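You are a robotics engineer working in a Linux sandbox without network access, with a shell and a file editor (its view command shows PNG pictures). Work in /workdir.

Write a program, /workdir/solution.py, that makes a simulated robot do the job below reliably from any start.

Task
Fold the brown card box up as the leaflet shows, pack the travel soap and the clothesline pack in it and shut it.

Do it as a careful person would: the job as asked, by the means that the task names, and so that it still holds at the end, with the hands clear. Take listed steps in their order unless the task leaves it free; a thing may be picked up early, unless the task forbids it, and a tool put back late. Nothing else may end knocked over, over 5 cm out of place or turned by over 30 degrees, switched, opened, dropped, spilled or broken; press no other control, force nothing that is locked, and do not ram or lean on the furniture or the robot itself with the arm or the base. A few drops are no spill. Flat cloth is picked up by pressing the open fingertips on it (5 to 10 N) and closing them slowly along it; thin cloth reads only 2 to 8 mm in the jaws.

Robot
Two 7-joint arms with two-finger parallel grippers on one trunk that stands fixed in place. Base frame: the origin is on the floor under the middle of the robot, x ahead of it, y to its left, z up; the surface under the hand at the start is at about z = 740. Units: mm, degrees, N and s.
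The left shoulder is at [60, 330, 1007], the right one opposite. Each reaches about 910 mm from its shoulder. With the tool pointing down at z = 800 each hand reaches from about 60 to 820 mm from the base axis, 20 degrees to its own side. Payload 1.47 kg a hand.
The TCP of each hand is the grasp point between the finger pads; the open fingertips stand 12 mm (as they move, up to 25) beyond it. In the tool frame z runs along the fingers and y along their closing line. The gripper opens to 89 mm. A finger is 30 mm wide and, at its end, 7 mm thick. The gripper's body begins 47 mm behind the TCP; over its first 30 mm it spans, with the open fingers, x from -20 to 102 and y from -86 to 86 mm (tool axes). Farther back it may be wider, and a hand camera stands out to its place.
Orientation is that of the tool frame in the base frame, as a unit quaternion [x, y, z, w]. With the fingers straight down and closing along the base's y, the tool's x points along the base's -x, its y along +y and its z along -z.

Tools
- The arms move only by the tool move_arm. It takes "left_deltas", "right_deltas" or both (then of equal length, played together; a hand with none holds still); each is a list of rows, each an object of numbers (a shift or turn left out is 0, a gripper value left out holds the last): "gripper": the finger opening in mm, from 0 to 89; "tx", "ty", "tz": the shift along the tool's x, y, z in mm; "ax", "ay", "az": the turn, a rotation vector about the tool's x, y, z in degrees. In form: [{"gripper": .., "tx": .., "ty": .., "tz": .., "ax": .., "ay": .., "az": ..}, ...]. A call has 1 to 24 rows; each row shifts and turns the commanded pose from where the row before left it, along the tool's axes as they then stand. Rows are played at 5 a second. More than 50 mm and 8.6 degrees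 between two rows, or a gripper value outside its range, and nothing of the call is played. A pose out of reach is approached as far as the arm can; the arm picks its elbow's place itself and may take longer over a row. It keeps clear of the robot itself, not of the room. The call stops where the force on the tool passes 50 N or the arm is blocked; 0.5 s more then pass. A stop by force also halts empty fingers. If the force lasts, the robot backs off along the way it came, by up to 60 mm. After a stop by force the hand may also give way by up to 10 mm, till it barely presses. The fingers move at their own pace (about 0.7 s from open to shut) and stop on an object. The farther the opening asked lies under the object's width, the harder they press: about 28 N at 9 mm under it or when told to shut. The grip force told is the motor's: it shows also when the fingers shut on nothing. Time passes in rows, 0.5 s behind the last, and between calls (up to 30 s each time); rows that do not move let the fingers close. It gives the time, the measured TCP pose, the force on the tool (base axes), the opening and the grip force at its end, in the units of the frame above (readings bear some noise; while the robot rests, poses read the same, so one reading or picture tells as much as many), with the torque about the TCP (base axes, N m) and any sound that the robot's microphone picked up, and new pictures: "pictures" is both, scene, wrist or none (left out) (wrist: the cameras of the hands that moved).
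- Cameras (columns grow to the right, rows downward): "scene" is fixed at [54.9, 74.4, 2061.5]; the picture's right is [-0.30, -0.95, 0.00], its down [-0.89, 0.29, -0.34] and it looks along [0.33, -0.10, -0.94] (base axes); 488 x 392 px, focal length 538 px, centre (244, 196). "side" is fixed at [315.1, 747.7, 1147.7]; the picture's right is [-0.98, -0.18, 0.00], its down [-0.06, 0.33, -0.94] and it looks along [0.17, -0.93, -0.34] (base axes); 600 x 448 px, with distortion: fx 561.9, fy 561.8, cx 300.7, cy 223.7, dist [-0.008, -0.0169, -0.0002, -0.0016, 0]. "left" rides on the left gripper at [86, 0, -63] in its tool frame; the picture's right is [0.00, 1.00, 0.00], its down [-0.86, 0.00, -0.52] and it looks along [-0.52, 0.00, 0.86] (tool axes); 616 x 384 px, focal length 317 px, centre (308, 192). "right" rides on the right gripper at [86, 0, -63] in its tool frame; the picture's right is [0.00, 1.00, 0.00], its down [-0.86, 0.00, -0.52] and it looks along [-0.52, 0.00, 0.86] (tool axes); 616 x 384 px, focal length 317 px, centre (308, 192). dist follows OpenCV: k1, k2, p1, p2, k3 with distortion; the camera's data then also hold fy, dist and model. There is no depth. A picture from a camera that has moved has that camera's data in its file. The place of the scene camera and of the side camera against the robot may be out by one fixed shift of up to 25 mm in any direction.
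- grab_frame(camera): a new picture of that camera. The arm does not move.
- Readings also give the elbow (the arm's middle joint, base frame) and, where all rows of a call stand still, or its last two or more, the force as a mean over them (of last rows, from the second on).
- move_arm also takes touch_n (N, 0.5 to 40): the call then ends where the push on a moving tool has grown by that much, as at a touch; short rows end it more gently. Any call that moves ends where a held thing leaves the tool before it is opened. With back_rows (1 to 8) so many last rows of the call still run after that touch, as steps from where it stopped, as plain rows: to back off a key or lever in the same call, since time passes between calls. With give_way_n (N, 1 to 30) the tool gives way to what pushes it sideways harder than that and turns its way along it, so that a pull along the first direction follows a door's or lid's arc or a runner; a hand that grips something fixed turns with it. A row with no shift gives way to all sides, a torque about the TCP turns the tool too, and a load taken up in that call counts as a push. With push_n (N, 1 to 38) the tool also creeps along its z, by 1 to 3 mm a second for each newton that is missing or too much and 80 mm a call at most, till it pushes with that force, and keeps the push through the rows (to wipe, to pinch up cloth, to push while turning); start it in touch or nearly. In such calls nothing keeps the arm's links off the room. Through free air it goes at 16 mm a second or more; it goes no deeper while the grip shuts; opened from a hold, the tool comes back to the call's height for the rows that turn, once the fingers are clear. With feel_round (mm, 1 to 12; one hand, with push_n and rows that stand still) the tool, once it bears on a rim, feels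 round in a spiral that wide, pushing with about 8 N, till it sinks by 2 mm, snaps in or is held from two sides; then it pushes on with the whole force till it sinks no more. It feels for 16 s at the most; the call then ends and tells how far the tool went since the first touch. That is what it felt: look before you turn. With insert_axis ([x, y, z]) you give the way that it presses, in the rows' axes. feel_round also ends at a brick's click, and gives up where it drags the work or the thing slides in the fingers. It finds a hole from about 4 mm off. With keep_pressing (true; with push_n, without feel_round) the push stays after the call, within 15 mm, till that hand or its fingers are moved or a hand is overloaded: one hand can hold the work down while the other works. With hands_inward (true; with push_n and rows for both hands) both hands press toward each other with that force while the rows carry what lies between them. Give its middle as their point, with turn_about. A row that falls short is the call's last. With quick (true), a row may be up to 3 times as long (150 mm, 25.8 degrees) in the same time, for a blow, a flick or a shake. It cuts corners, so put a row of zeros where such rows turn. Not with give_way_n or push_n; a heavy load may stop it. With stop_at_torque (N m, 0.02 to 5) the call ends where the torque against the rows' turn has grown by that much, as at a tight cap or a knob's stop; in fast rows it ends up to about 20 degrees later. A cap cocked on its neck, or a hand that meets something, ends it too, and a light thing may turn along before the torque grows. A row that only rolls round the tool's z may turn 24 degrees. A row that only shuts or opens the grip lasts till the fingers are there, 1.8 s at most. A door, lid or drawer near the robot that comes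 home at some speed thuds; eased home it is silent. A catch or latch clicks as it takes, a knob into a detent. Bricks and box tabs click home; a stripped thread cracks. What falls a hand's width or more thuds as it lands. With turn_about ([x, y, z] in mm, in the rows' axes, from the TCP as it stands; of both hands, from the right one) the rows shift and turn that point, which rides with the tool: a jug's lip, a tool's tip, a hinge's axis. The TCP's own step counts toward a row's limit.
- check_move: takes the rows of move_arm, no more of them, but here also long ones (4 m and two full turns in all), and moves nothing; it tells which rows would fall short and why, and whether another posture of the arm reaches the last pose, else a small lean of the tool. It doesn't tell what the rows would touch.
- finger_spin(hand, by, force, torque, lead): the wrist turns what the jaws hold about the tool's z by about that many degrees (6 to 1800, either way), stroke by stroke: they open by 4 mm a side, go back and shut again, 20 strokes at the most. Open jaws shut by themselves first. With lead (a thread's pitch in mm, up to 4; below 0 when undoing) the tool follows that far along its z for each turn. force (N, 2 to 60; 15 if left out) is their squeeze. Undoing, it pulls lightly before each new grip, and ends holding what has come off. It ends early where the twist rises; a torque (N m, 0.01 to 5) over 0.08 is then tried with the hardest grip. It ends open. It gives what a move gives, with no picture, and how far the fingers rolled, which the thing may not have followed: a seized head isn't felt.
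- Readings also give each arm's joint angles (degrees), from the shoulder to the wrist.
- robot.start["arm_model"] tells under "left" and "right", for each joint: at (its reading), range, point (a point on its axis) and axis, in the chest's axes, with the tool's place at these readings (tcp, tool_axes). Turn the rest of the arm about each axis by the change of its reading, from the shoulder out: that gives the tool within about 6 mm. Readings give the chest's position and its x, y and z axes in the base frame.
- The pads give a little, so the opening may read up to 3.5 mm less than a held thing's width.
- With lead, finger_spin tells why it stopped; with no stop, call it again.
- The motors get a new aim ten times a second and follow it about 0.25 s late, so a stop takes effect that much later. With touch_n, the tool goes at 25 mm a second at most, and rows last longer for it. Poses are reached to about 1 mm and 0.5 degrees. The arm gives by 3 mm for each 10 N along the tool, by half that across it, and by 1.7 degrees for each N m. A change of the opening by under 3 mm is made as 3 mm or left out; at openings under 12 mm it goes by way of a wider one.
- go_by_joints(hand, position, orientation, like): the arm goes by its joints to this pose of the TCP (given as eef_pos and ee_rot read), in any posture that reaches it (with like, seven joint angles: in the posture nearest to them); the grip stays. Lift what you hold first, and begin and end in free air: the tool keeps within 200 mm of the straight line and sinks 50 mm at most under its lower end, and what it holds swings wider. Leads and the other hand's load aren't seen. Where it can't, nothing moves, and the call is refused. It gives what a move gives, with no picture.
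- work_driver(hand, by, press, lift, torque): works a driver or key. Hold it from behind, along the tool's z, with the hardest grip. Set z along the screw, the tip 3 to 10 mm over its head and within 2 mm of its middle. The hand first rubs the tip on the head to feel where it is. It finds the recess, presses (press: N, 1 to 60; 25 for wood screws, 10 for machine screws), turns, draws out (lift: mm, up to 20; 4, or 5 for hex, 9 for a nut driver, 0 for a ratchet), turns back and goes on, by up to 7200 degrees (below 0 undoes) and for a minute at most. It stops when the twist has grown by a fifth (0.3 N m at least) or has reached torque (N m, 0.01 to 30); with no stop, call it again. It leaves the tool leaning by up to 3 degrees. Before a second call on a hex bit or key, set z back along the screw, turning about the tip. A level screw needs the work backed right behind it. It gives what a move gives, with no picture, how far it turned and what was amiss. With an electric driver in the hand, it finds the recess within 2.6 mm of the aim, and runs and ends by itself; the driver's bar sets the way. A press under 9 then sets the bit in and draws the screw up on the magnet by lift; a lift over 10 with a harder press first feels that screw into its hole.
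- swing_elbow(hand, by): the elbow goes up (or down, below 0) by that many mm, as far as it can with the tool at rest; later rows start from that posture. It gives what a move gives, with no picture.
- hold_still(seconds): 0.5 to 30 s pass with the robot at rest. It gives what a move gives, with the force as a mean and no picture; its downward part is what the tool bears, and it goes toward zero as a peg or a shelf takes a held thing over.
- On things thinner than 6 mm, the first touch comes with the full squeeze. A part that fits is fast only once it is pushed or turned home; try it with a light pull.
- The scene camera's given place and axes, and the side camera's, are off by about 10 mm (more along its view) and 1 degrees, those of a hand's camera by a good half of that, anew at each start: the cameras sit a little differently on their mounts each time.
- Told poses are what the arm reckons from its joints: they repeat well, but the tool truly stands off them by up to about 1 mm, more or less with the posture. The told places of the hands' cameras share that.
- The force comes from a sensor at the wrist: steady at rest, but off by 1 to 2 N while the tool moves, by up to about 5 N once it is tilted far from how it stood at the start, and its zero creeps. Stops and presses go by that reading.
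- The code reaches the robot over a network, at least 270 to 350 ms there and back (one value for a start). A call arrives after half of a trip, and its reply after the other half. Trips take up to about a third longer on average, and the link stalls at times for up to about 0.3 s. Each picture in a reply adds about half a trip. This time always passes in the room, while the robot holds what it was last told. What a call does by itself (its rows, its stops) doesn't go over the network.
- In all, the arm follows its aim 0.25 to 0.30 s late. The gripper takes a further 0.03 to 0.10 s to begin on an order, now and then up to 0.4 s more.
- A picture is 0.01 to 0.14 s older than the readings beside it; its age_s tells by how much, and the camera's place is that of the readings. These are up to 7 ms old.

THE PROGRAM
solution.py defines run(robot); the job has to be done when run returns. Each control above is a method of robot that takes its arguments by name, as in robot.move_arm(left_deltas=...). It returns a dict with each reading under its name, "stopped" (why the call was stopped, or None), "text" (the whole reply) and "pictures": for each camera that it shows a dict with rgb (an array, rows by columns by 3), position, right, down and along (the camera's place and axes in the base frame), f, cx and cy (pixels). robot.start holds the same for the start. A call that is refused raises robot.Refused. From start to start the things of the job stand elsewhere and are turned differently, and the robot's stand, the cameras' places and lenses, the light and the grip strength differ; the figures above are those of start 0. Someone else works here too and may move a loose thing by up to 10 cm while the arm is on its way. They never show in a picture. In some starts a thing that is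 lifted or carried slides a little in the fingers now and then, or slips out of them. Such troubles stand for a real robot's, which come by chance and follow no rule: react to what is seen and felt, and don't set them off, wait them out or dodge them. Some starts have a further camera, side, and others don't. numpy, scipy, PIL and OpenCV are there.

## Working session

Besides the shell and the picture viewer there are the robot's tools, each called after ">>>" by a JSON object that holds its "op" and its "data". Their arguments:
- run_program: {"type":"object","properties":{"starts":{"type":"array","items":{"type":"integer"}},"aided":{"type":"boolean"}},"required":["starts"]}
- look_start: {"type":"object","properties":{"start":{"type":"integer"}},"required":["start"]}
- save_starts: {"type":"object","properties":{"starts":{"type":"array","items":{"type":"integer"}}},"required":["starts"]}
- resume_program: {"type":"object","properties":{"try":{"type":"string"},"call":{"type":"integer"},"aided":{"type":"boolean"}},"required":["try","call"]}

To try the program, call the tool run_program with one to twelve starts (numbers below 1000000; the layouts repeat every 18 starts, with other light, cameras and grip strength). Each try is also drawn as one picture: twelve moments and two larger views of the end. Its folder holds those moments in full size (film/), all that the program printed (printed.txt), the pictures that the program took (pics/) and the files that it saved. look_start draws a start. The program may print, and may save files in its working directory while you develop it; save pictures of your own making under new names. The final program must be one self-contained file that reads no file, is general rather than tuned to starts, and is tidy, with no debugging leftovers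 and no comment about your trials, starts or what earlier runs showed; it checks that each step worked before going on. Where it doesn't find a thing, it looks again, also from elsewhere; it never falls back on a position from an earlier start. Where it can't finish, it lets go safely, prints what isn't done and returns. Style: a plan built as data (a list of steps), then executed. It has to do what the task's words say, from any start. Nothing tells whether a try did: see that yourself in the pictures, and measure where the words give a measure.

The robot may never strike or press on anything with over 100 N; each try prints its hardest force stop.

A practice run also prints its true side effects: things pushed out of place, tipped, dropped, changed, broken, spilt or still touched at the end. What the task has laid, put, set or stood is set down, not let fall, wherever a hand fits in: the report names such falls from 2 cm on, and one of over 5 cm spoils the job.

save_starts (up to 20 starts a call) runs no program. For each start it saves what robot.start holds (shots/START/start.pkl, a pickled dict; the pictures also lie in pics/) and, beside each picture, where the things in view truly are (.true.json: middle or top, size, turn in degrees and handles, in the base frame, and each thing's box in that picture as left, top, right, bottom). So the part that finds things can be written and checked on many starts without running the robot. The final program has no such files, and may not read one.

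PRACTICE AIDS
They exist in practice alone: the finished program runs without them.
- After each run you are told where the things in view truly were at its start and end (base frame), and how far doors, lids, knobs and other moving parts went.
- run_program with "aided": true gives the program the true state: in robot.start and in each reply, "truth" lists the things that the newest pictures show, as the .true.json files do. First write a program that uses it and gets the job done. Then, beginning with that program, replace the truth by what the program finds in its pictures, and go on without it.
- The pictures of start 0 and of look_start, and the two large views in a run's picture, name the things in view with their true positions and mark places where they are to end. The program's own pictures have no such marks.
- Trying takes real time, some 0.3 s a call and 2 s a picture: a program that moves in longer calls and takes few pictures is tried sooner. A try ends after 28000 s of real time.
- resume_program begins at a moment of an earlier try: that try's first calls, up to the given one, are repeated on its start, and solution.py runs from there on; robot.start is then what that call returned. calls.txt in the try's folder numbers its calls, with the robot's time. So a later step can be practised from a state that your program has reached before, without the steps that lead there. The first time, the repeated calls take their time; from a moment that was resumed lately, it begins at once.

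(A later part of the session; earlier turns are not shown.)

View /workdir/view/m0.png

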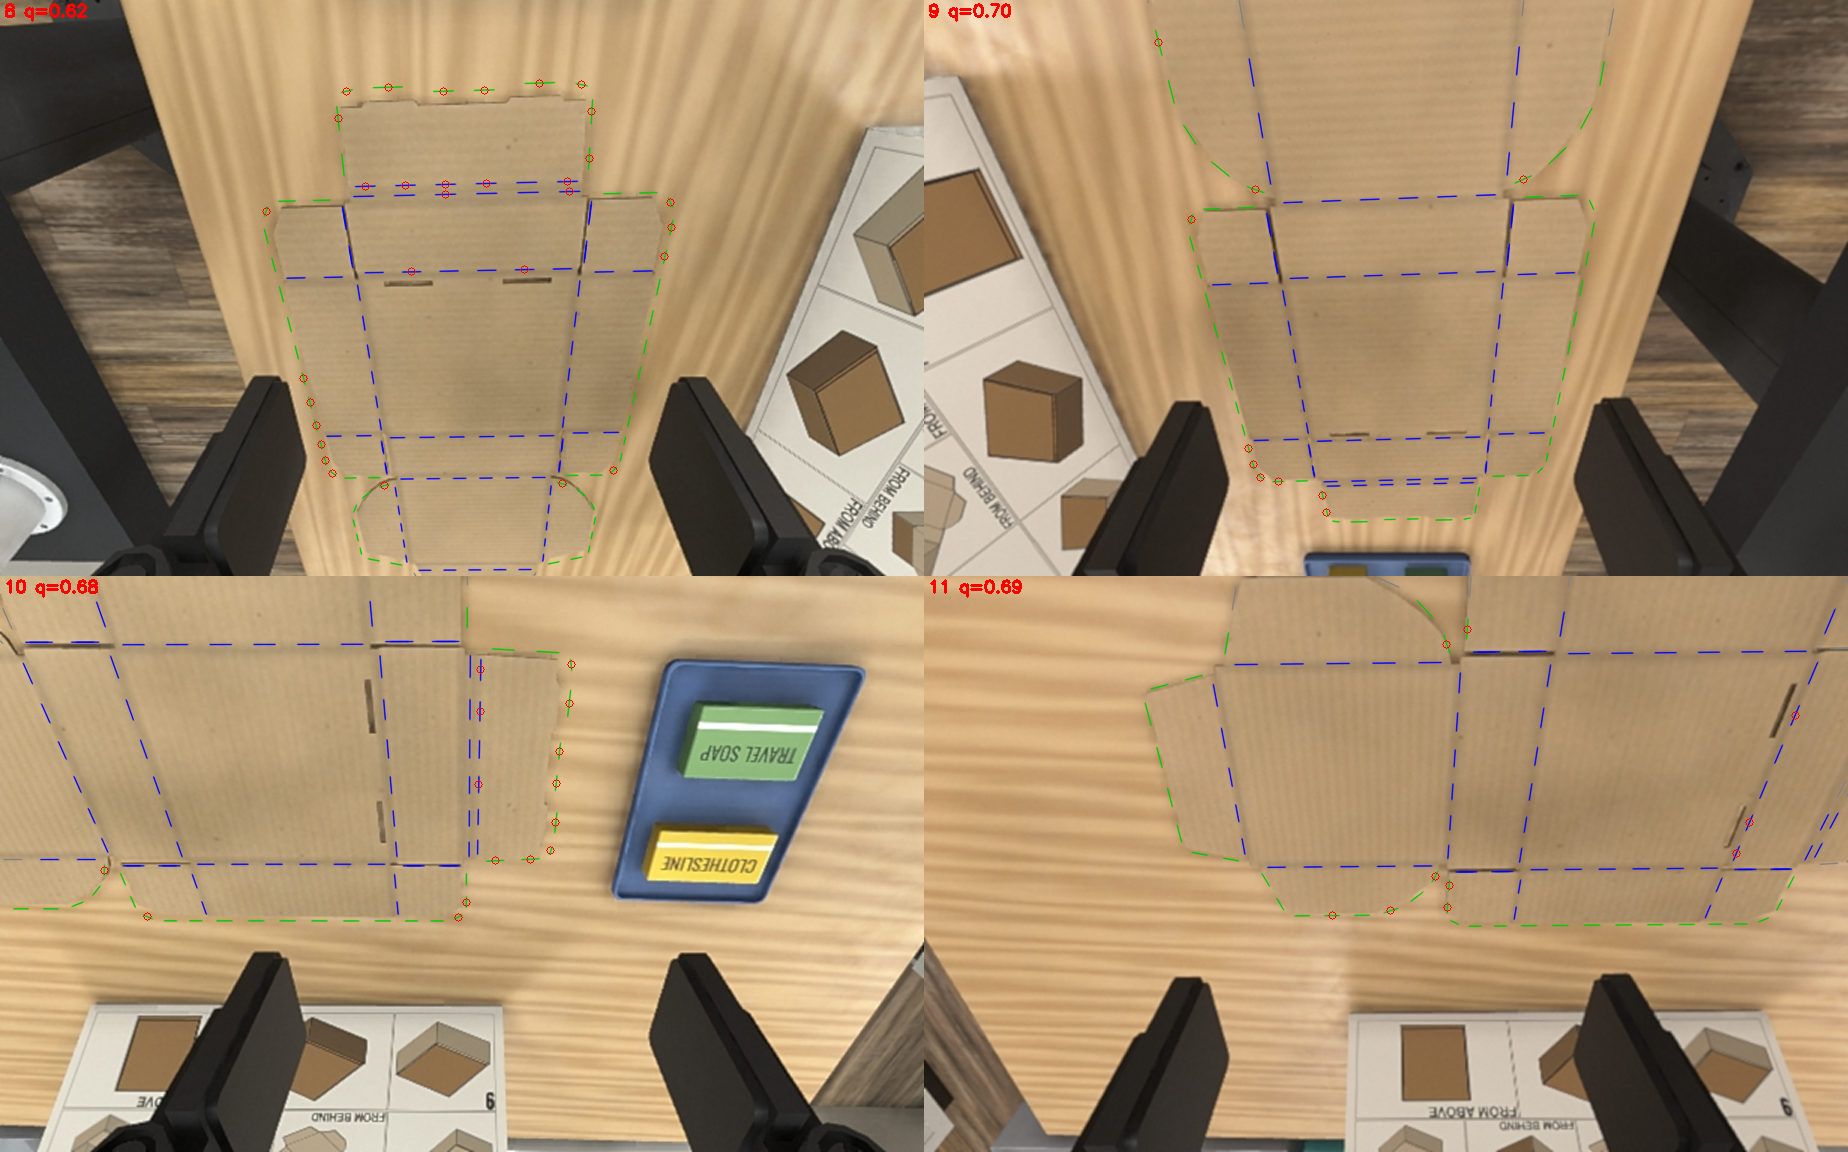

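```bash
cd /workdir && ls dev && wc -l dev/*.py && cat dev/build.sh && cat dev/motion.py dev/box.py
```

```text
box.py
build.sh
harness.py
job.py
last.sh
layouts.py
lib0.py
model.py
motion.py
moves.py
old
rect.py
shots.py
sol_030.py
sub.py
sum.sh
vision.py
vision_truth.py
vt.py
    30 dev/box.py
    60 dev/harness.py
   313 dev/job.py
    28 dev/layouts.py
    68 dev/lib0.py
    97 dev/model.py
   321 dev/motion.py
   271 dev/moves.py
    13 dev/rect.py
    11 dev/shots.py
   763 dev/sol_030.py
     3 dev/sub.py
   135 dev/vision.py
    22 dev/vision_truth.py
    28 dev/vt.py
  2163 total
#!/bin/bash
cd /workdir; cat dev/motion.py dev/box.py ${VISION:-dev/vision.py} dev/moves.py dev/job.py "$@" > solution.py; python3 -m py_compile solution.py
"""Folds the card box as its leaflet shows, packs the soap and the clothesline in it and shuts it."""
from collections import namedtuple
from contextlib import suppress

import cv2
import numpy as np
from scipy import ndimage
from scipy.optimize import least_squares, minimize
from scipy.spatial.transform import Rotation

# ---------------------------------------------------------------- geometry


def vec(*a):
    return np.array(a, float)


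def unit(v):
    return np.asarray(v, float) / np.linalg.norm(v)


def sin(deg):
    return np.sin(np.radians(deg))


def cos(deg):
    return np.cos(np.radians(deg))


def atan(y, x):
    return np.degrees(np.arctan2(y, x))


def wrap(deg, period=360):
    return (deg + period / 2) % period - period / 2


def turn(rotvec):
    return Rotation.from_rotvec(rotvec, degrees=True).as_matrix()


def rotvec(R):
    return Rotation.from_matrix(R).as_rotvec(degrees=True)


X, Y, Z = np.eye(3)


def aim(fingers, camera):
    """Tool axes with the fingers along one direction and the camera towards another."""
    z = unit(fingers)
    x = unit(camera - z * (camera @ z))
    return np.column_stack([x, np.cross(z, x), z])


def lean(towards, deg):
    """Direction of fingers that point down from a hand leaning towards a side."""
    return -towards * sin(deg) - Z * cos(deg)


class Frame:
    """A place on the table: origin and turn about the vertical."""

    def __init__(self, origin, yaw):
        self.origin, self.yaw, self.axes = np.array(origin, float), float(yaw), turn(Z * yaw)

    def world(self, p):
        return self.origin + np.asarray(p, float) @ self.axes.T

    def local(self, p):
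        return (np.asarray(p, float) - self.origin) @ self.axes

    def moved(self, x, y, yaw):
        return Frame(self.world((x, y, 0)), self.yaw + yaw)

    def near(self, other, mm, deg):
        return np.linalg.norm(self.origin - other.origin) < mm and abs(wrap(self.yaw - other.yaw)) < deg


class Failed(Exception):
    """A step did not work."""


class Slipped(Failed):
    """What was between the fingers has left them."""


# ---------------------------------------------------------------- the arms

FINGER_WIDTH, TIP_THICK, TIP_LENGTH, FINGER_THICK = 30.0, 7.0, 10.5, 13.0
WIDE_OPEN, ROWS_A_CALL = 89.0, 24


def fingertips(opening=0.0):
    """The point between the fingertips in the tool frame; the linkage moves it as the jaws open."""
    return vec(0, 0, np.sqrt(55 ** 2 - (opening / 2 - 9) ** 2) - 29.9)


class Chain:
    """Kinematics of one arm."""

    def __init__(self, start, side):
        model = start["arm_model"][side]
        origin, axes = np.array(start["chest position"]), np.array(start["chest axes"]).T
        self.zero = np.array(model["at"])
        self.points = np.array(model["point"]) @ axes.T + origin
        self.axes = np.array([unit(a) for a in model["axis"]]) @ axes.T
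        self.tcp = axes @ model["tcp"] + origin
        self.tool = turn(rotvec(axes @ np.array(model["tool_axes"]).T))

    def forward(self, q):
        R, t, points, axes = np.eye(3), np.zeros(3), [], []
        for point, axis, step in zip(self.points, self.axes, turn(self.axes * (q - self.zero)[:, None])):
            points.append(R @ point + t)
            axes.append(R @ axis)
            t, R = t + R @ (point - step @ point), R @ step
        return R @ self.tcp + t, R @ self.tool, np.array(points), np.array(axes)

    def inverse(self, p, R, q, steps=8):
        """Joints near q for a pose, drawn towards an upright elbow; the last joint may run past its stop."""
        q = np.array(q, float)
        for _ in range(steps):
            at, tool, points, axes = self.forward(q)
            J = np.vstack([np.cross(axes, at - points).T / 300, axes.T])
            back = J.T @ np.linalg.inv(J @ J.T + 1e-3 * np.eye(6))
            dq = back @ np.r_[(p - at) / 300, np.radians(rotvec(R @ tool.T))]
            dq -= (np.eye(7) - back @ J) @ (np.radians(q) * vec(0, 0, 0.3, 0, 0.1, 0, 0))
            q += np.degrees(dq * min(1, 0.4 / max(np.abs(dq).max(), 1e-9)))
        return q


class Arm:
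    """One arm. Places are those of a point on the tool, in a frame on the table."""

    def __init__(self, rig, side):
        self.rig, self.side, self.sign = rig, side, 1 if side == "left" else -1
        self.chain = Chain(rig.start, side)
        self.frame, self.point = Frame((0, 0, 0), 0), fingertips()
        self.zero, self.preload = np.zeros(3), None
        self.sync()

    def read(self, name):
        return np.array(self.rig.state[f"{self.side}_{name}"])

    def pose(self):
        return self.read("eef_pos"), Rotation.from_quat(self.read("ee_rot")).as_matrix()

    def sync(self):
        self.p, self.R = self.pose()

    def use(self, frame, point=None):
        self.frame, self.point = frame, fingertips() if point is None else point

    def at(self):
        p, R = self.pose()
        return self.frame.local(p + R @ self.point)

    def aimed(self):
        return self.frame.local(self.p + self.R @ self.point)

    def axes(self):
        return self.frame.axes.T @ self.R

    def tare(self):
        self.zero = self.read("wrist_force")

    def force(self):
        """The force on the tool since the last tare."""
        return (self.read("wrist_force") - self.zero) @ self.frame.axes

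    def rows(self, place, axes, grip, step, fast_turn=8.0):
        """Rows from the commanded pose to the next one; the wrist rolls the way its stop allows."""
        R0, p0 = self.R, self.p + self.R @ self.point
        R1, p1 = R0 if axes is None else self.frame.axes @ axes, self.frame.world(place)
        normal = np.cross(R0[:, 2], R1[:, 2])
        swing = normal * atan(np.linalg.norm(normal), R0[:, 2] @ R1[:, 2]) / max(np.linalg.norm(normal), 1e-9)
        rest = (turn(swing) @ R0).T @ R1
        roll = atan(rest[1, 0], rest[0, 0])

        def pose(part):
            R = turn(swing * part) @ R0 @ turn(Z * roll * part)
            return p0 + (p1 - p0) * part - R @ self.point, R

        if abs(roll) > 30:
            q = self.read("joint angles")
            for part in np.linspace(0, 1, 7)[1:]:
                q = self.chain.inverse(*pose(part), q)
            if abs(q[6]) > 180:
                roll += 360 * np.sign(q[6]) * self.sign
        count = int(np.ceil(max(np.linalg.norm(p1 - p0) / step, np.hypot(np.linalg.norm(swing), roll) / fast_turn, 1)))
        rows = []
        for i in range(1, count + 1):
            p, R = pose(i / count)
            values = np.r_[self.R.T @ (p - self.p), rotvec(self.R.T @ R)]
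            rows.append(dict(zip(("tx", "ty", "tz", "ax", "ay", "az"), map(float, values))))
            if grip is not None:
                rows[-1]["gripper"] = float(grip)
            self.p, self.R = p, R
        return rows

    def play(self, rows, **options):
        """Plays rows; tells whether a touch that was asked for ended them."""
        for i in range(0, len(rows), ROWS_A_CALL):
            reply = self.rig.do("move_arm", **{f"{self.side}_deltas": rows[i:i + ROWS_A_CALL]}, **options)
            if reply["stopped"] or "out of reach" in reply["text"]:
                short = np.linalg.norm(self.pose()[0] - self.p)
                self.sync()
                if reply["stopped"] and "as was asked" in reply["stopped"]:
                    return True
                if reply["stopped"] and "left the tool" in reply["stopped"]:
                    raise Slipped(f"the {self.side} hand lost its hold")
                if reply["stopped"] or short > 6:
                    raise Failed(f"the {self.side} arm fell short: {reply['stopped'] or 'out of reach'}")
        return False

    def route(self, way, step, grip=None):
        """Rows through a list of (place, tool axes or None) or (place, tool axes or None, opening)."""
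        return [row for place, axes, *opening in way for row in self.rows(place, axes, opening[0] if opening else grip, step)]

    def follow(self, way, step=40.0, grip=None, **options):
        return self.play(self.route(way, step, grip), **options)

    def insist(self, way, step):
        """Follows waypoints one by one, also where card that the jaws brush past counts as lost."""
        for point in way:
            for _ in range(4):
                try:
                    self.follow([point], step)
                    break
                except Slipped:
                    continue

    def go(self, place, axes=None, **options):
        return self.follow([(place, axes)], **options)

    def shift(self, by, **options):
        return self.go(self.aimed() + by, **options)

    def grip(self, opening):
        self.play([{"gripper": float(opening)}])

    def over(self, place, axes, height, grip=None):
        """Goes up to a clear height and across to stand above a place."""
        self.sync()
        here = self.aimed()
        if here[2] < height - 5:
            self.go(vec(here[0], here[1], height), step=20)
        self.go(vec(place[0], place[1], max(height, place[2])), axes, grip=grip)

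    def travel(self, place, axes, height, grip=None):
        """Goes over a place and feels its way down to it."""
        self.over(place, axes, height, grip)
        self.tare()
        if self.aimed()[2] > place[2] + 1 and self.go(place, step=10, touch_n=6):
            raise Failed(f"the {self.side} hand met something on its way down")

    def settle(self, place, tries=2, within=0.8, only=(1, 1, 1)):
        """Corrects the command till the tool, loaded or not, stands at a place."""
        for _ in range(tries):
            miss = (place - self.at()) * only
            if np.linalg.norm(miss) < within:
                break
            self.shift(miss * min(1, 10 / np.linalg.norm(miss)), step=4)

    def give(self, force):
        """How far a fingertip gives way to a force; a push towards the shoulder also lowers it."""
        out = unit((self.at() - self.frame.local(self.chain.points[0])) * (1, 1, 0))
        return 0.52 * force + 0.12 * out * (force @ out) + 0.3 * (out * force[2] + Z * (force @ out))

    def bear(self, force, by=0.0):
        """Moves a fingertip that is in touch, and sets the force on it."""
        self.shift(by - self.give(force - self.force()), step=5)

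    def press(self, newtons, shift=(0, 0, 0), rows=5):
        """Presses straight down, and goes on pressing while the other hand works; tells whether the press holds."""
        step = dict(zip(("tx", "ty", "tz"), map(float, self.R.T @ self.frame.axes @ shift / rows)))
        reply = self.rig.do("move_arm", **{f"{self.side}_deltas": [step] * rows + [{}] * 2}, push_n=float(newtons),
                            keep_pressing=True, insert_axis=[float(v) for v in -self.R[2]])
        self.preload = np.zeros(3) if reply["stopped"] else vec(*shift) + (0 if self.preload is None else self.preload)
        self.sync()
        return not reply["stopped"]

    def ease(self):
        """Takes a press back the way it was built up, so that nothing is dragged."""
        self.sync()
        free = self.aimed() - self.preload + Z * self.force()[2] * 0.65
        self.follow([(free, None), (free + Z * 15, None)], step=6)
        self.preload = None
        self.sync()


class Rig:
    """The robot, its latest readings and the clicks heard so far."""

    def __init__(self, robot):
        self.robot, self.start, self.state, self.clicks = robot, robot.start, robot.start, 0
        self.left, self.right = self.arms = Arm(self, "left"), Arm(self, "right")

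    def do(self, call, **arguments):
        try:
            reply = getattr(self.robot, call)(**arguments)
        except self.robot.Refused as refusal:
            self.left.sync()
            self.right.sync()
            raise Failed(f"the robot refused a call: {refusal}") from refusal
        self.clicks += sum(line.count("click") for line in reply["text"].splitlines() if line.startswith("heard"))
        if "left_eef_pos" in reply:
            self.state = reply
        return reply

    def together(self, ways, step=40.0, grip=None):
        """Both hands go through their waypoints at once."""
        both = [arm.route(way, step, grip) for arm, way in zip(self.arms, ways)]
        count = max(map(len, both))
        left, right = (rows + [{}] * (count - len(rows)) for rows in both)
        for i in range(0, count, ROWS_A_CALL):
            reply = self.do("move_arm", left_deltas=left[i:i + ROWS_A_CALL], right_deltas=right[i:i + ROWS_A_CALL])
            if reply["stopped"] or "out of reach" in reply["text"]:
                self.left.sync()
                self.right.sync()
                raise Failed(f"the arms fell short: {reply['stopped'] or 'out of reach'}")


# ---------------------------------------------------------------- the box
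# Box frame: origin on the table under the middle of the floor, y towards the lid, z up.

TABLE, CARD = 740.0, 3.0
HALF_X, HALF_Y, SIDE, EAR_Y = 81.5, 86.5, 58.0, 83.3
FRONT = (57.9, 6.8, 56.8)                   # front wall, wall top, inner wall
BACK, LID, FLAP, WING_X, WING = 58.3, 163.0, 48.2, 77.0, 49.5
LID_Y, FLAP_Y = HALF_Y + BACK, HALF_Y + BACK + LID
HANDS = {1: "right", -1: "left"}


class Crease:
    """A level crease, and the panels beyond it as they turn up."""

    def __init__(self, at, out, lengths):
        self.at, self.out, self.lengths = vec(*at, CARD / 2), out, np.atleast_1d(lengths)

    def ray(self, angle):
        return self.out * cos(angle) + Z * sin(angle)

    def edge(self, angles, short=0.0):
        """The last panel's edge, or a place short of it, with the creases at these angles."""
        totals = np.cumsum(angles)
        return self.at + sum(n * self.ray(a) for n, a in zip(self.lengths, totals)) - short * self.ray(totals[-1])

    def back(self, angles, short):
        """A place on the last panel's outer face."""
        return self.edge(angles, short) + CARD / 2 * self.ray(np.sum(angles) - 90)
```

```bash
cd /workdir && cat dev/model.py dev/vision.py dev/vision_truth.py
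```

```text
Panel = namedtuple("Panel", "parent out outline")


def build_panels():
    """The flat card's panels. An outline begins and ends on the crease that joins the panel to its parent."""
    def mirrored(*points):
        return np.array([*points, *((-x, y) for x, y in points[::-1])])

    top, inner, end = -HALF_Y - np.cumsum(FRONT)
    panels = {"floor": Panel(None, Y, mirrored((HALF_X, -HALF_Y), (HALF_X, HALF_Y))),
              "front wall": Panel("floor", -Y, mirrored((HALF_X, -HALF_Y), (HALF_X, top))),
              "wall top": Panel("front wall", -Y, mirrored((HALF_X, top), (HALF_X, inner))),
              "inner wall": Panel("wall top", -Y, mirrored((79, inner), (76, end), (62, end - 3), (27, end - 3), (24, end))),
              "back wall": Panel("floor", Y, mirrored((HALF_X, HALF_Y), (HALF_X, LID_Y))),
              "lid": Panel("back wall", Y, mirrored((WING_X, LID_Y), (WING_X, FLAP_Y))),
              "flap": Panel("lid", Y, mirrored((72, FLAP_Y), (61, FLAP_Y + FLAP)))}
    for sx, hand in HANDS.items():
        rim, wing = HALF_X + SIDE, WING_X + WING
        panels[f"{hand} side"] = Panel("floor", X * sx, vec((HALF_X, -EAR_Y), (rim, -EAR_Y), (rim, EAR_Y), (HALF_X, EAR_Y)) * (sx, 1))
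        panels[f"{hand} wing"] = Panel("lid", X * sx, vec(
            (WING_X, 150), (98, 159), (117, 179), (wing, 203), (wing, 281), (WING_X, 299)) * (sx, 1))
        for sy, word in ((1, "back"), (-1, "front")):
            panels[f"{hand} {word} ear"] = Panel(f"{hand} side", Y * sy, vec(
                (84.5, EAR_Y), (84.5, 142.3), (131, 142.3), (rim, 128), (rim, EAR_Y)) * (sx, sy))
    return panels


PANELS = build_panels()


def placed(angles):
    """For each panel the turn and the shift that take it from the flat card to its place in the box frame."""
    places = {None: (np.eye(3), np.zeros(3))}
    for name, (parent, out, outline) in PANELS.items():
        (R, t), hinge, bend = places[parent], vec(*outline[0], CARD / 2), turn(np.cross(out, Z) * angles[name])
        places[name] = R @ bend, t + R @ (hinge - bend @ hinge)
    return [np.array(part) for part in zip(*(places[name] for name in PANELS))]


class Blank:
    """The card's cut edges and creases in short pieces, and how they look to a camera."""

    BAND, RIM, EDGE, FOLD = range(4)        # dark line, corrugated cut, outline on the table, outer corner
    PIECE, CORNER = 28.0, vec(-200, -260)

    def __init__(self):
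        self.chart = np.full((660, 400), -1, np.int16)
        for i, panel in enumerate(PANELS.values()):
            cv2.fillPoly(self.chart, [np.round(panel.outline - self.CORNER).astype(np.int32)], i)
        pieces = []
        for i, (parent, _, outline) in enumerate(PANELS.values()):
            for k, (a, b) in enumerate(zip(outline, np.roll(outline, -1, 0))):
                out, crease = unit((b[1] - a[1], a[0] - b[0])), bool(parent) and k == len(outline) - 1
                out *= np.sign(out @ (a - outline.mean(0)))
                stops = np.linspace(a, b, int(round(np.linalg.norm(b - a) / self.PIECE)) + 1)
                pieces += [(i, (p, q), out, crease) for p, q in zip(stops, stops[1:])
                           if crease or self.panel_at((p + q) / 2 + out * 1.5) < 0]
        self.panel, ends, out, self.crease = map(np.array, zip(*pieces))
        self.ends, self.out = np.insert(ends, 2, CARD / 2, axis=2), np.insert(out, 2, 0, axis=1)

    def panel_at(self, points):
        cell = np.clip(np.round(points[..., :2] - self.CORNER), 0, (399, 659)).astype(int)
        return self.chart[cell[..., 1], cell[..., 0]]

    def lead(self, places, eye, points):
        """How far before each point the line of sight meets another panel; below 0 behind it, nan if it meets none."""
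        R, t = places
        start, end = np.einsum("pji,pj->pi", R, eye - t)[:, None], (points - t[:, None]) @ R
        part = (CARD / 2 - start[..., 2]) / (end[..., 2] - start[..., 2] + 1e-9)
        index = np.arange(len(R))[:, None]
        met = (self.panel_at(start + (end - start) * part[..., None]) == index) & (part > 0) & (self.panel != index)
        return (1 - np.fmin.reduce(np.where(met, part, np.nan))) * np.linalg.norm(points - eye, axis=1)

    def marks(self, angles, eye):
        """What shows from a place in the box frame: kinds, panels, and both ends and an outer point on the flat card."""
        places = placed(angles)
        R, t = (part[self.panel] for part in places)
        bend = np.array([angles[name] for name in PANELS])[self.panel]
        middle, out = np.einsum("nij,nj->ni", R, self.ends.mean(1)) + t, np.einsum("nij,nj->ni", R, self.out)
        sight = (eye - middle) / np.linalg.norm(eye - middle, axis=1, keepdims=True)
        face, cut = np.sum(R[..., 2] * sight, 1), np.sum(out * sight, 1)
        beyond, low = self.lead(places, eye, middle + out * 7), middle[:, 2] < 8
        slit = ~self.crease & low & (np.abs(beyond) < 5)
        rim = ~self.crease & (middle[:, 2] > 20) & (cut > 0.45)
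        kind = np.select([self.crease & (np.abs(bend) < 35) & (face > 0.3), self.crease & (bend > 45) & (cut - face > -0.3),
                          slit, rim, ~self.crease & np.isnan(beyond) & (np.abs(face) > 0.3)],
                         [self.BAND, self.FOLD, self.BAND, self.RIM, self.EDGE], -1)
        lift = np.select([kind == self.FOLD, kind == self.RIM], [-1, 0], np.sign(face))
        shift = (Z * lift[:, None] + self.out * (slit | (kind == self.FOLD))[:, None]) * CARD / 2
        points = np.concatenate([self.ends, (self.ends.mean(1) + self.out)[:, None]], 1) + shift[:, None]
        shown = (kind >= 0) & ~(self.lead(places, eye, middle + np.einsum("nij,nj->ni", R, shift)) > 4)
        return kind[shown], self.panel[shown], points[shown]


BLANK = Blank()


# ---------------------------------------------------------------- seeing

Goods = namedtuple("Goods", "size hue spot")


def blur(image, sigma):
    return cv2.GaussianBlur(image.astype(np.float32), (0, 0), sigma)


def pick(image, pixels):
    """The image's values at an array of places."""
    grid = pixels.reshape(-1, pixels.shape[-2], 2).astype(np.float32)
    return cv2.remap(image, grid, None, cv2.INTER_LINEAR).reshape(pixels.shape[:-1] + image.shape[2:])


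class View:
    """A picture of a hand's camera. Colours are logarithms, measured from the table's."""

    def __init__(self, picture, table_colour, mount):
        self.picture, self.mount = picture, mount
        self.colour = np.log(picture["rgb"] + 4.0) - table_colour
        red, green, blue = np.moveaxis(blur(self.colour, 1.5), 2, 0)
        self.light, self.tint = blur(self.colour.mean(2), 0.6), blur(self.colour[..., 0] - self.colour[..., 2], 1)
        brown = (red - blue > -0.22) & (red - green > -0.13) & (green - blue < 0.4)
        self.brown = cv2.morphologyEx(brown.astype(np.float32), cv2.MORPH_CLOSE, np.ones((5, 5)))
        self.channels = np.dstack([self.light, self.tint, cv2.erode(self.brown, np.ones((7, 7)), borderValue=0)])

    def camera(self, mount=None):
        """The camera's place and axes, with the error of its mount taken out."""
        mount = self.mount if mount is None else mount
        axes = np.column_stack([self.picture[key] for key in ("right", "down", "along")])
        return self.picture["position"] + axes @ mount[:3], axes @ turn(mount[3:])

    def project(self, points, mount=None):
        eye, axes = self.camera(mount)
        p = (points - eye) @ axes
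        return p[..., :2] / np.maximum(p[..., 2:], 1) * self.picture["f"] + (self.picture["cx"] - 0.5, self.picture["cy"] - 0.5)


class Sighting:
    """The marks of the box that a view should show, and how well it shows each of them a little to either side."""

    CHANCE = 0.4

    def __init__(self, view, box, angles, reach):
        self.view, self.box, self.angles, self.reach = view, box, angles, reach
        kind, self.panel, self.points = BLANK.marks(angles, box.local(view.camera()[0]))
        a, b, outer = np.moveaxis(self.pixels(box, angles), 1, 0)
        self.middle, length = (a + b) / 2, np.linalg.norm(b - a, axis=1, keepdims=True) + 1e-6
        self.across = (b - a)[:, ::-1] * (1, -1) / length
        self.across *= np.sign(np.sum(self.across * (outer - self.middle), 1, keepdims=True))
        along = a[:, None] + (b - a)[:, None] * np.linspace(0.05, 0.95, 14)[:, None]
        grid = along[:, :, None] + self.across[:, None, None] * np.arange(-reach - 7, reach + 8)[:, None]
        light, tint, brown = np.moveaxis(pick(view.channels, grid), 3, 0)

        def smooth(rows, sigma, order=0):
            return ndimage.gaussian_filter1d(rows, sigma, order=order, mode="nearest")

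        def peak(rows, width):
            return rows - np.maximum(np.roll(rows, width, 1), np.roll(rows, -width, 1))

        level = light.mean(1)
        strength = np.choose(kind[:, None], [
            smooth(level, 2.2, 2) / 0.004, peak(smooth(np.abs(light[:, 2:] - light[:, :-2]).mean(1), 1), 5) / 0.08,
            smooth(tint.mean(1) + 0.5 * level, 1.8, 1) / 0.02, np.abs(smooth(level, 1.2, 1)) / 0.04])[:, 7:-7]
        self.kind, self.valid = kind, (brown.min(1) > 0.5)[:, 7:-7] & (length > 7)
        self.merit = np.where(self.valid, np.maximum(strength, 0) / np.hypot(strength, 1) - self.CHANCE, 0)

    def pixels(self, box, angles, mount=None):
        R, t = (part[self.panel] for part in placed(angles))
        return self.view.project(box.world(self.points @ R.transpose(0, 2, 1) + t[:, None]), mount)

    def offsets(self, box, angles, mount=None):
        """How far each mark would lie to the side if the box, its creases or the camera stood otherwise."""
        return np.sum((self.pixels(box, angles, mount)[:, :2].mean(1) - self.middle) * self.across, 1)

    def score(self):
        return self.merit.max(1).sum()

    def quality(self):
        """The mean merit of the marks in view."""
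        return self.score() / max(self.valid[:, self.reach].sum(), 15) + self.CHANCE

    def best_place(self):
        """The nearby place of the box at which its marks show best, and their score there."""
        steps = np.mgrid[-14:14.1:1.4, -14:14.1:1.4, -4:4.1:0.5].reshape(3, -1).T
        slopes = np.array([self.offsets(self.box.moved(*step), self.angles) for step in np.eye(3)])
        columns = np.clip(np.round(steps @ slopes) + self.reach, 0, 2 * self.reach).astype(int)
        merit = ndimage.maximum_filter1d(self.merit, 3)
        scores = merit[np.arange(len(merit)), columns].sum(1)
        return self.box.moved(*steps[scores.argmax()]), scores.max()

    def found(self):
        """Where each mark truly lies to the side, and how much that counts."""
        rows, best = np.arange(len(self.merit)), self.merit.argmax(1)
        inner = np.clip(best, 1, 2 * self.reach - 1)
        before, top, after = (self.merit[rows, inner + k] for k in (-1, 0, 1))
        whole = (best == inner) & self.valid[rows, inner - 1] & self.valid[rows, inner + 1]
        return inner - self.reach + (after - before) / np.maximum(4 * top - 2 * (before + after), 1e-6), np.maximum(top, 0) * whole


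def adjust(sightings, state, spread):
    """The changes that bring the marks onto what the views show; state(change, sighting) gives box, angles and mount."""
    targets = [sighting.found() for sighting in sightings]

    def misses(change):
        miss = np.concatenate([(s.offsets(*state(change, s)) - offset) * (weight > 0) for s, (offset, weight) in zip(sightings, targets)])
        weights = np.concatenate([weight for _, weight in targets])
        return np.r_[np.sign(miss) * np.sqrt(4 * weights * np.log1p(miss ** 2)), change / spread]

    return least_squares(misses, np.zeros(len(spread)), x_scale=spread, diff_step=None, max_nfev=40).x


def fit_box(view, box, angles, names):
    """The box's place and the angles of the named creases as a view shows them, or None."""
    def state(change, _):
        return box.moved(*change[:3]), {**angles, **{name: angles[name] + by for name, by in zip(names, change[3:])}}

    before = box, angles
    for reach, turns in ((0, (0,)), (104, (-8, 0, 8))):
        box, angles = before
        shifts = np.arange(-reach, reach + 1, 26)
        box, _ = max((Sighting(view, box.moved(x, y, yaw), angles, 36).best_place() for x in shifts for y in shifts for yaw in turns),
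                     key=lambda place: place[1])
        for name in names:
            trials = np.arange(-20, 125, 1 if name in ("back wall", "lid") else 3)
            angles = max(({**angles, name: angle} for angle in trials), key=lambda a: Sighting(view, box, a, 2).score())
        box, _ = Sighting(view, box, angles, 36).best_place()
        for slack in (4, 3):
            box, angles = state(adjust([Sighting(view, box, angles, slack)], state, vec(8, 8, 3, *[8] * len(names))), None)
        if Sighting(view, box, angles, 2).quality() > 0.55:
            return box, angles
    return None

PANELS = ["right side", "left side", "right back ear", "left back ear", "right front ear", "left front ear", "front wall", "wall top",
          "inner wall", "back wall", "lid", "right wing", "left wing", "flap"]
Goods = namedtuple("Goods", "size hue spot")
class Eyes:
    def __init__(self, rig): self.rig = rig
    def take(self, arm):
        return self.rig.do("grab_frame", camera=arm.side)["pictures"][arm.side]
    def calibrate(self, views, box): return true_box()
    def spot(self, views, goods): return self.measure(None, goods)
    def measure(self, view, goods):
        t = TRUTH[[k for k, v in GOODS.items() if v is goods][0]]
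        return Frame((*t['centre'][:2], t['foot_top_z'][0]), t['yaw'])
def find_card(views): return true_box()
def fit_box(view, box, angles, names):
    return true_box(), dict(angles, **{n: TRUTH[SHORT[n]]['now'] for n in names})
class Table:
    def __init__(self, views, box): self.tray = TRUTH['blue goods tray']
    def room(self, wish, xs, ys):
        tx, ty = self.tray['centre'][:2]; a = self.tray['yaw']
        half = 65*abs(sin(a)) + 95*abs(cos(a))
        return Frame((np.clip(wish[0], tx - 170 + xs[1], tx + 220 + xs[0]), min(wish[1], ty - half + ys[0]), TABLE), 180)
```

```bash
cd /workdir && cat dev/job.py
```

```text
# ---------------------------------------------------------------- the job

GOODS = {"travel soap": Goods(size=(80, 50, 17), hue=105, spot=(0, 41)),
         "clothesline pack": Goods(size=(90, 45, 17), hue=47, spot=(0, -25))}
DRAG_SPOTS = (((0, -175), -Y), ((0, 170), Y))
TRIES = 3


class Job:
    """What is known of the box, and the steps that work on it. Each step looks at what it has done."""

    def __init__(self, robot):
        self.rig = Rig(robot)
        self.left, self.right = self.rig.arms
        self.eyes = Eyes(self.rig)
        self.box, self.table, self.goods = None, None, {}
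        self.angles = dict.fromkeys(PANELS, 0.0)
        self.tries = 0

    # ------------------------------------------------------------ looking

    def both_look(self, frame, places, cameras):
        for arm in self.rig.arms:
            arm.use(frame, np.zeros(3))
            arm.sync()
        self.rig.together([[(vec(*arm.aimed()[:2], max(place[2], arm.aimed()[2])), None), (vec(*place), aim(-Z, camera))]
                           for arm, place, camera in zip(self.rig.arms, places, cameras)], grip=WIDE_OPEN)
        return [self.eyes.take(arm) for arm in self.rig.arms]

    def look(self, arm, frame, place, camera):
        """Takes a picture from above a place; a far one is seen with the hand leaning towards its shoulder."""
        arm.use(frame, np.zeros(3))
        home = (frame.local(arm.chain.points[0]) - place) * (1, 1, 0)
        fingers = lean(unit(home), max(np.linalg.norm(home) - 630, 0) / 6)
        place = vec(*place[:2], 0) - fingers * place[2]
        arm.over(place, aim(fingers, camera), place[2], grip=WIDE_OPEN)
        return self.eyes.take(arm)

    def observe(self, arm, place, camera, names=()):
        """Measures the box's place and some of its creases; looks again from elsewhere if it does not show."""
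        for shift in ((0, 0, 0), (40, 0, 50), (-40, 0, 100)):
            found = fit_box(self.look(arm, self.box, vec(*place) + shift, camera), self.box, self.angles, names)
            if found:
                self.box, self.angles = found
                return
        raise Failed("the box is not seen")

    def park(self, arm):
        """Takes a hand out of the other one's way."""
        side = -Y * arm.sign
        arm.use(self.box, np.zeros(3))
        arm.over(vec(0, -190, 220) if arm is self.left else vec(0, 330, 240), aim(-Z, side), 220)

    def expect(self, name, low, high):
        if not low <= self.angles[name] <= high:
            raise Failed(f"the {name} stands at {self.angles[name]:.0f} degrees")

    # ------------------------------------------------------------ the flat card

    def survey(self):
        base, views = Frame((0, 0, TABLE), 0), []
        for x, z, camera in ((330, 380, -X), (590, 330, X)):
            views += self.both_look(base, ((x, 40, z), (x, -330, z)), (camera, camera))
        self.box = find_card(views)
        self.table = Table(views, self.box)
        self.goods = {name: self.eyes.spot(views, goods) for name, goods in GOODS.items()}

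    def see_card(self):
        views = self.both_look(self.box, [(*spot, 240) for spot, _ in DRAG_SPOTS], [camera for _, camera in DRAG_SPOTS])
        self.box = find_card(views)
        return views

    def slide_card(self):
        """Brings the flat card to a free place that both hands reach, and measures the cameras' mounts on it."""
        goal = self.table.room(vec(490, -150), (-185, 160), (-250, 380))
        views = self.see_card()
        for _ in range(4):
            if self.box.near(goal, 12, 3.5):
                break
            drag(self.rig, self.box, goal, DRAG_SPOTS)
            self.box = goal
            views = self.see_card()
        if not self.box.near(goal, 20, 6):
            raise Failed("the card does not follow the hands")
        for camera in (X, -X):
            views += self.both_look(self.box, [camera * 35 + (0, y, 270) for y in (-150, 190)], (camera, camera))
        self.box = self.eyes.calibrate(views, self.box)

    def hold(self, side, spot, tilt):
        """One hand holds the card down for the other one."""
        holder, worker = self.rig.arms if side == "left" else self.rig.arms[::-1]
        towards = -Y * holder.sign
        for arm in self.rig.arms:
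            if arm.preload is not None:
                arm.ease()
        self.park(worker)
        self.observe(holder, (0, min(spot[1], 70), 200), towards)
        before = self.box
        hold_down(holder, self.box, spot, towards, tilt)
        self.observe_beside(holder)
        if not self.box.near(before, 8, 4):
            raise Failed("the box was moved")

    def observe_beside(self, holder, names=()):
        worker = self.right if holder is self.left else self.left
        self.observe(worker, (0, holder.at()[1] + 100 * holder.sign, 200), Y * holder.sign, names)
        worker.use(self.box)
        return worker

    # ------------------------------------------------------------ folding

    def crease(self, name, crease, camera, slide, over, more, seconds, tilt, low, high):
        """Folds a panel over so that it comes to rest between two angles; each further try goes a little farther."""
        if self.tries:
            self.observe_beside(self.left, [name])
        if self.angles[name] < low:
            brace(self.left, crease.out * 5)
            self.right.use(self.box)
            fold_panel(self.right, crease, camera, slide, over + more * self.tries, seconds, tilt, self.angles[name] < 20)
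            self.observe_beside(self.left, [name])
        self.expect(name, low, high)

    def fold_side(self, sx):
        self.crease(f"{HANDS[sx]} side", Crease((sx * HALF_X, -22), X * sx, SIDE), Y, Y * 67, 148, 0, 20, 0, 80, 95)

    def fold_wing(self, sx):
        self.crease(f"{HANDS[sx]} wing", Crease((sx * WING_X, 226), X * sx, WING), Y, Y * 52, 159, 4, 5, 8 - 7 * sx, 89, 105)

    def fold_flap(self):
        self.crease("flap", Crease((0, FLAP_Y), Y, FLAP), -X, 0, 112, 4, 1, 15, 52, 85)

    def fold_ear(self, sx, sy):
        holder, worker = self.rig.arms[::sy]
        name, side = f"{HANDS[sx]} {'back' if sy > 0 else 'front'} ear", f"{HANDS[sx]} side"
        worker.use(self.box)
        fold_ear(worker, sx, sy, 157 + 4 * self.tries)
        seat_ear(worker, sx, sy)
        self.observe_beside(holder, [name, side])
        self.expect(name, 76, 95)
        self.expect(side, 82, 95)

    def roll_front(self):
        if self.tries:
            self.observe_beside(self.right, ["front wall", "wall top"])
        brace(self.right, -Y * 5)
        self.left.use(self.box)
        if not 6 < roll_front(self.left, self.angles["front wall"] + self.angles["wall top"] < 15) < 13:
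            raise Failed("the inner wall does not lie against the front wall")
        self.angles.update(dict.fromkeys(("front wall", "wall top", "inner wall", "left side", "right side",
                                          "left front ear", "right front ear"), 90.0))

    def lock_front(self):
        self.left.use(self.box)
        heights = [press_top(self.left, x) for x in (40, -40)]
        if not self.rig.clicks and max(heights) > CARD + FRONT[0] + 1:
            raise Failed("the tabs have not clicked home")
        self.observe_beside(self.right, ["front wall"])
        self.expect("front wall", 85, 95)

    def take_box(self):
        """The left hand takes the box by its front wall and sets it where both hands reach the lid."""
        for arm in self.rig.arms:
            if arm.preload is not None:
                arm.ease()
        self.park(self.right)
        self.observe(self.left, (0, -30, 200), -Y, ["back wall"])
        take_wall(self.left, self.box)
        self.box = self.table.room(vec(450, -20), (-168, 160), (-100, 380))
        self.left.use(self.box)
        self.left.go(WALL_GRIP, aim(-Z, -X), step=10)

    def raise_back(self, end):
        self.take_box()
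        raise_back(self.rig, self.box, end)
        self.observe(self.right, (0, 260, 290), Y, ["back wall"])
        self.expect("back wall", 15, 60)
        if end > FLAP_Y:
            lay_lid(self.right, self.box)
            self.observe(self.right, (0, 260, 290), Y, ["back wall"])
            self.expect("back wall", -3, 10)
        leave_wall(self.left)

    # ------------------------------------------------------------ packing and shutting

    def find(self, name, height):
        """Looks for a thing where it was last seen, then around that place."""
        last = self.goods[name] or self.box
        for x, y, z in ((0, 0, height), (0, 40, 300), (0, 200, 330), (0, -120, 330)):
            view = self.look(self.left, Frame((*last.origin[:2], TABLE), 0), vec(x, y, z), Y)
            self.goods[name] = self.eyes.measure(view, GOODS[name])
            if self.goods[name]:
                return self.goods[name]
        raise Failed(f"the {name} is not seen")

    def packed(self, name):
        thing, (length, width, _) = self.goods[name], GOODS[name].size
        corners = self.box.local(thing.world([(x * length / 2, y * width / 2, 0) for x in (1, -1) for y in (1, -1)]))
        return np.all(np.abs(corners[:, :2] - (0, 3)) < 68)

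    def pack(self, name):
        arm, goods = self.left, GOODS[name]
        width = goods.size[1]
        self.find(name, 200)
        if self.packed(name):
            return
        thing = self.find(name, 110)
        arm.use(thing, fingertips(width))
        camera = X * np.sign(thing.axes[:, 0] @ (1, 1, 0))
        arm.travel(Z * 5, aim(-Z, camera), 70, grip=width + 20)
        arm.grip(width - 4)
        self.holding(name)
        arm.shift(Z * 70, step=15)
        self.holding(name)
        self.observe(self.right, (0, 230, 290), Y, ["back wall"])
        arm.use(self.box, fingertips(width))
        arm.travel(vec(*goods.spot, 22), aim(-Z, -X), 80)
        self.holding(name)
        arm.go(vec(*goods.spot, CARD + 4), step=4, touch_n=3)
        arm.grip(width + 7)
        arm.shift(Z * 80, step=15)
        self.goods[name] = self.box.moved(*goods.spot, 0)
        self.find(name, 200)
        if not self.packed(name):
            raise Failed(f"the {name} does not lie in the box")

    def holding(self, name):
        if abs(self.left.read("width") - GOODS[name].size[1] + 1) > 2.5 or self.left.read("grasp_force") < 3:
            raise Slipped(f"the {name} is not between the fingers")

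    def shut(self):
        self.park(self.right)
        self.observe(self.left, (0, -30, 220), -Y, ["back wall"])
        self.left.use(self.box, fingertips(50) - X * FINGER_WIDTH / 2)
        self.left.travel(vec(0, -110, 50), aim(lean(-Y, 35), -Y), 110, grip=50)
        self.left.go(vec(0, -89, 50), step=6)
        swing_lid(self.right, self.box)
        tuck_flap(self.left, self.right)
        self.park(self.right)
        if not press_lid(self.left, self.box):
            raise Failed("the flap has not entered the box")
        self.angles.update(dict.fromkeys(("back wall", "lid", "flap", "left back ear", "right back ear"), 90.0))
        self.observe(self.left, (0, -110, 160), -Y, ["lid"])
        self.expect("lid", 86, 96)
        self.park(self.left)

    # ------------------------------------------------------------ after a failure

    def back_off(self, keep_hold):
        """Lets go of the work and lifts the hands; a hand that holds the card down may stay."""
        for arm in self.rig.arms:
            if arm.preload is not None:
                if keep_hold:
                    continue
                arm.ease()
            arm.use(Frame((0, 0, TABLE), 0))
            arm.sync()
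            if arm.read("grasp_force") > 3 and arm.read("width") > 4:
                arm.grip(min(arm.read("width") + 10, WIDE_OPEN))
            if arm.aimed()[2] < 150:
                with suppress(Failed):
                    arm.insist([(arm.aimed() * (1, 1, 0) + Z * 150, None)], step=8)


Step = namedtuple("Step", "text action arguments", defaults=[()])


def build_plan():
    """The leaflet's steps in their order, then the packing and the shutting."""
    sides = (1, -1)
    return [
        Step("find the card, the goods and the free table", Job.survey),
        Step("slide the card into reach of both hands", Job.slide_card),
        Step("hold the floor down with the left hand", Job.hold, ("left", (0, -30), 25)),
        *(Step(f"fold the {HANDS[sx]} side up", Job.fold_side, (sx,)) for sx in sides),
        *(Step(f"fold the {HANDS[sx]} back ear in", Job.fold_ear, (sx, 1)) for sx in sides[::-1]),
        Step("hold the floor down with the right hand", Job.hold, ("right", (0, 40), 20)),
        *(Step(f"fold the {HANDS[sx]} front ear in", Job.fold_ear, (sx, -1)) for sx in sides[::-1]),
        Step("roll the front wall over the ears", Job.roll_front),
        Step("press the inner wall's tabs home", Job.lock_front),
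        Step("fold the back wall up", Job.raise_back, (FLAP_Y + FLAP,)),
        Step("hold the lid down with the left hand", Job.hold, ("left", (0, 217), 25)),
        *(Step(f"fold the lid's {HANDS[sx]} wing", Job.fold_wing, (sx,)) for sx in sides),
        Step("fold the lid's flap", Job.fold_flap),
        Step("raise the back wall and the lid", Job.raise_back, (FLAP_Y,)),
        *(Step(f"pack the {name}", Job.pack, (name,)) for name in GOODS),
        Step("shut the lid", Job.shut),
    ]


def attempt(job, step):
    """Carries a step out, again after a failure; tells whether it worked."""
    for job.tries in range(TRIES):
        try:
            step.action(job, *step.arguments)
            return True
        except Failed as failure:
            print(f"{step.text}: {failure}")
        try:
            job.back_off(keep_hold=job.tries < TRIES - 1)
        except Failed as failure:
            print(f"backing off: {failure}")
    return False


def run(robot):
    job, plan = Job(robot), build_plan()
    for done, step in enumerate(plan):
        if not attempt(job, step):
            print("Not done:", "; ".join(step.text for step in plan[done:]))
            return
    print("The box is folded, packed and shut.")
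```

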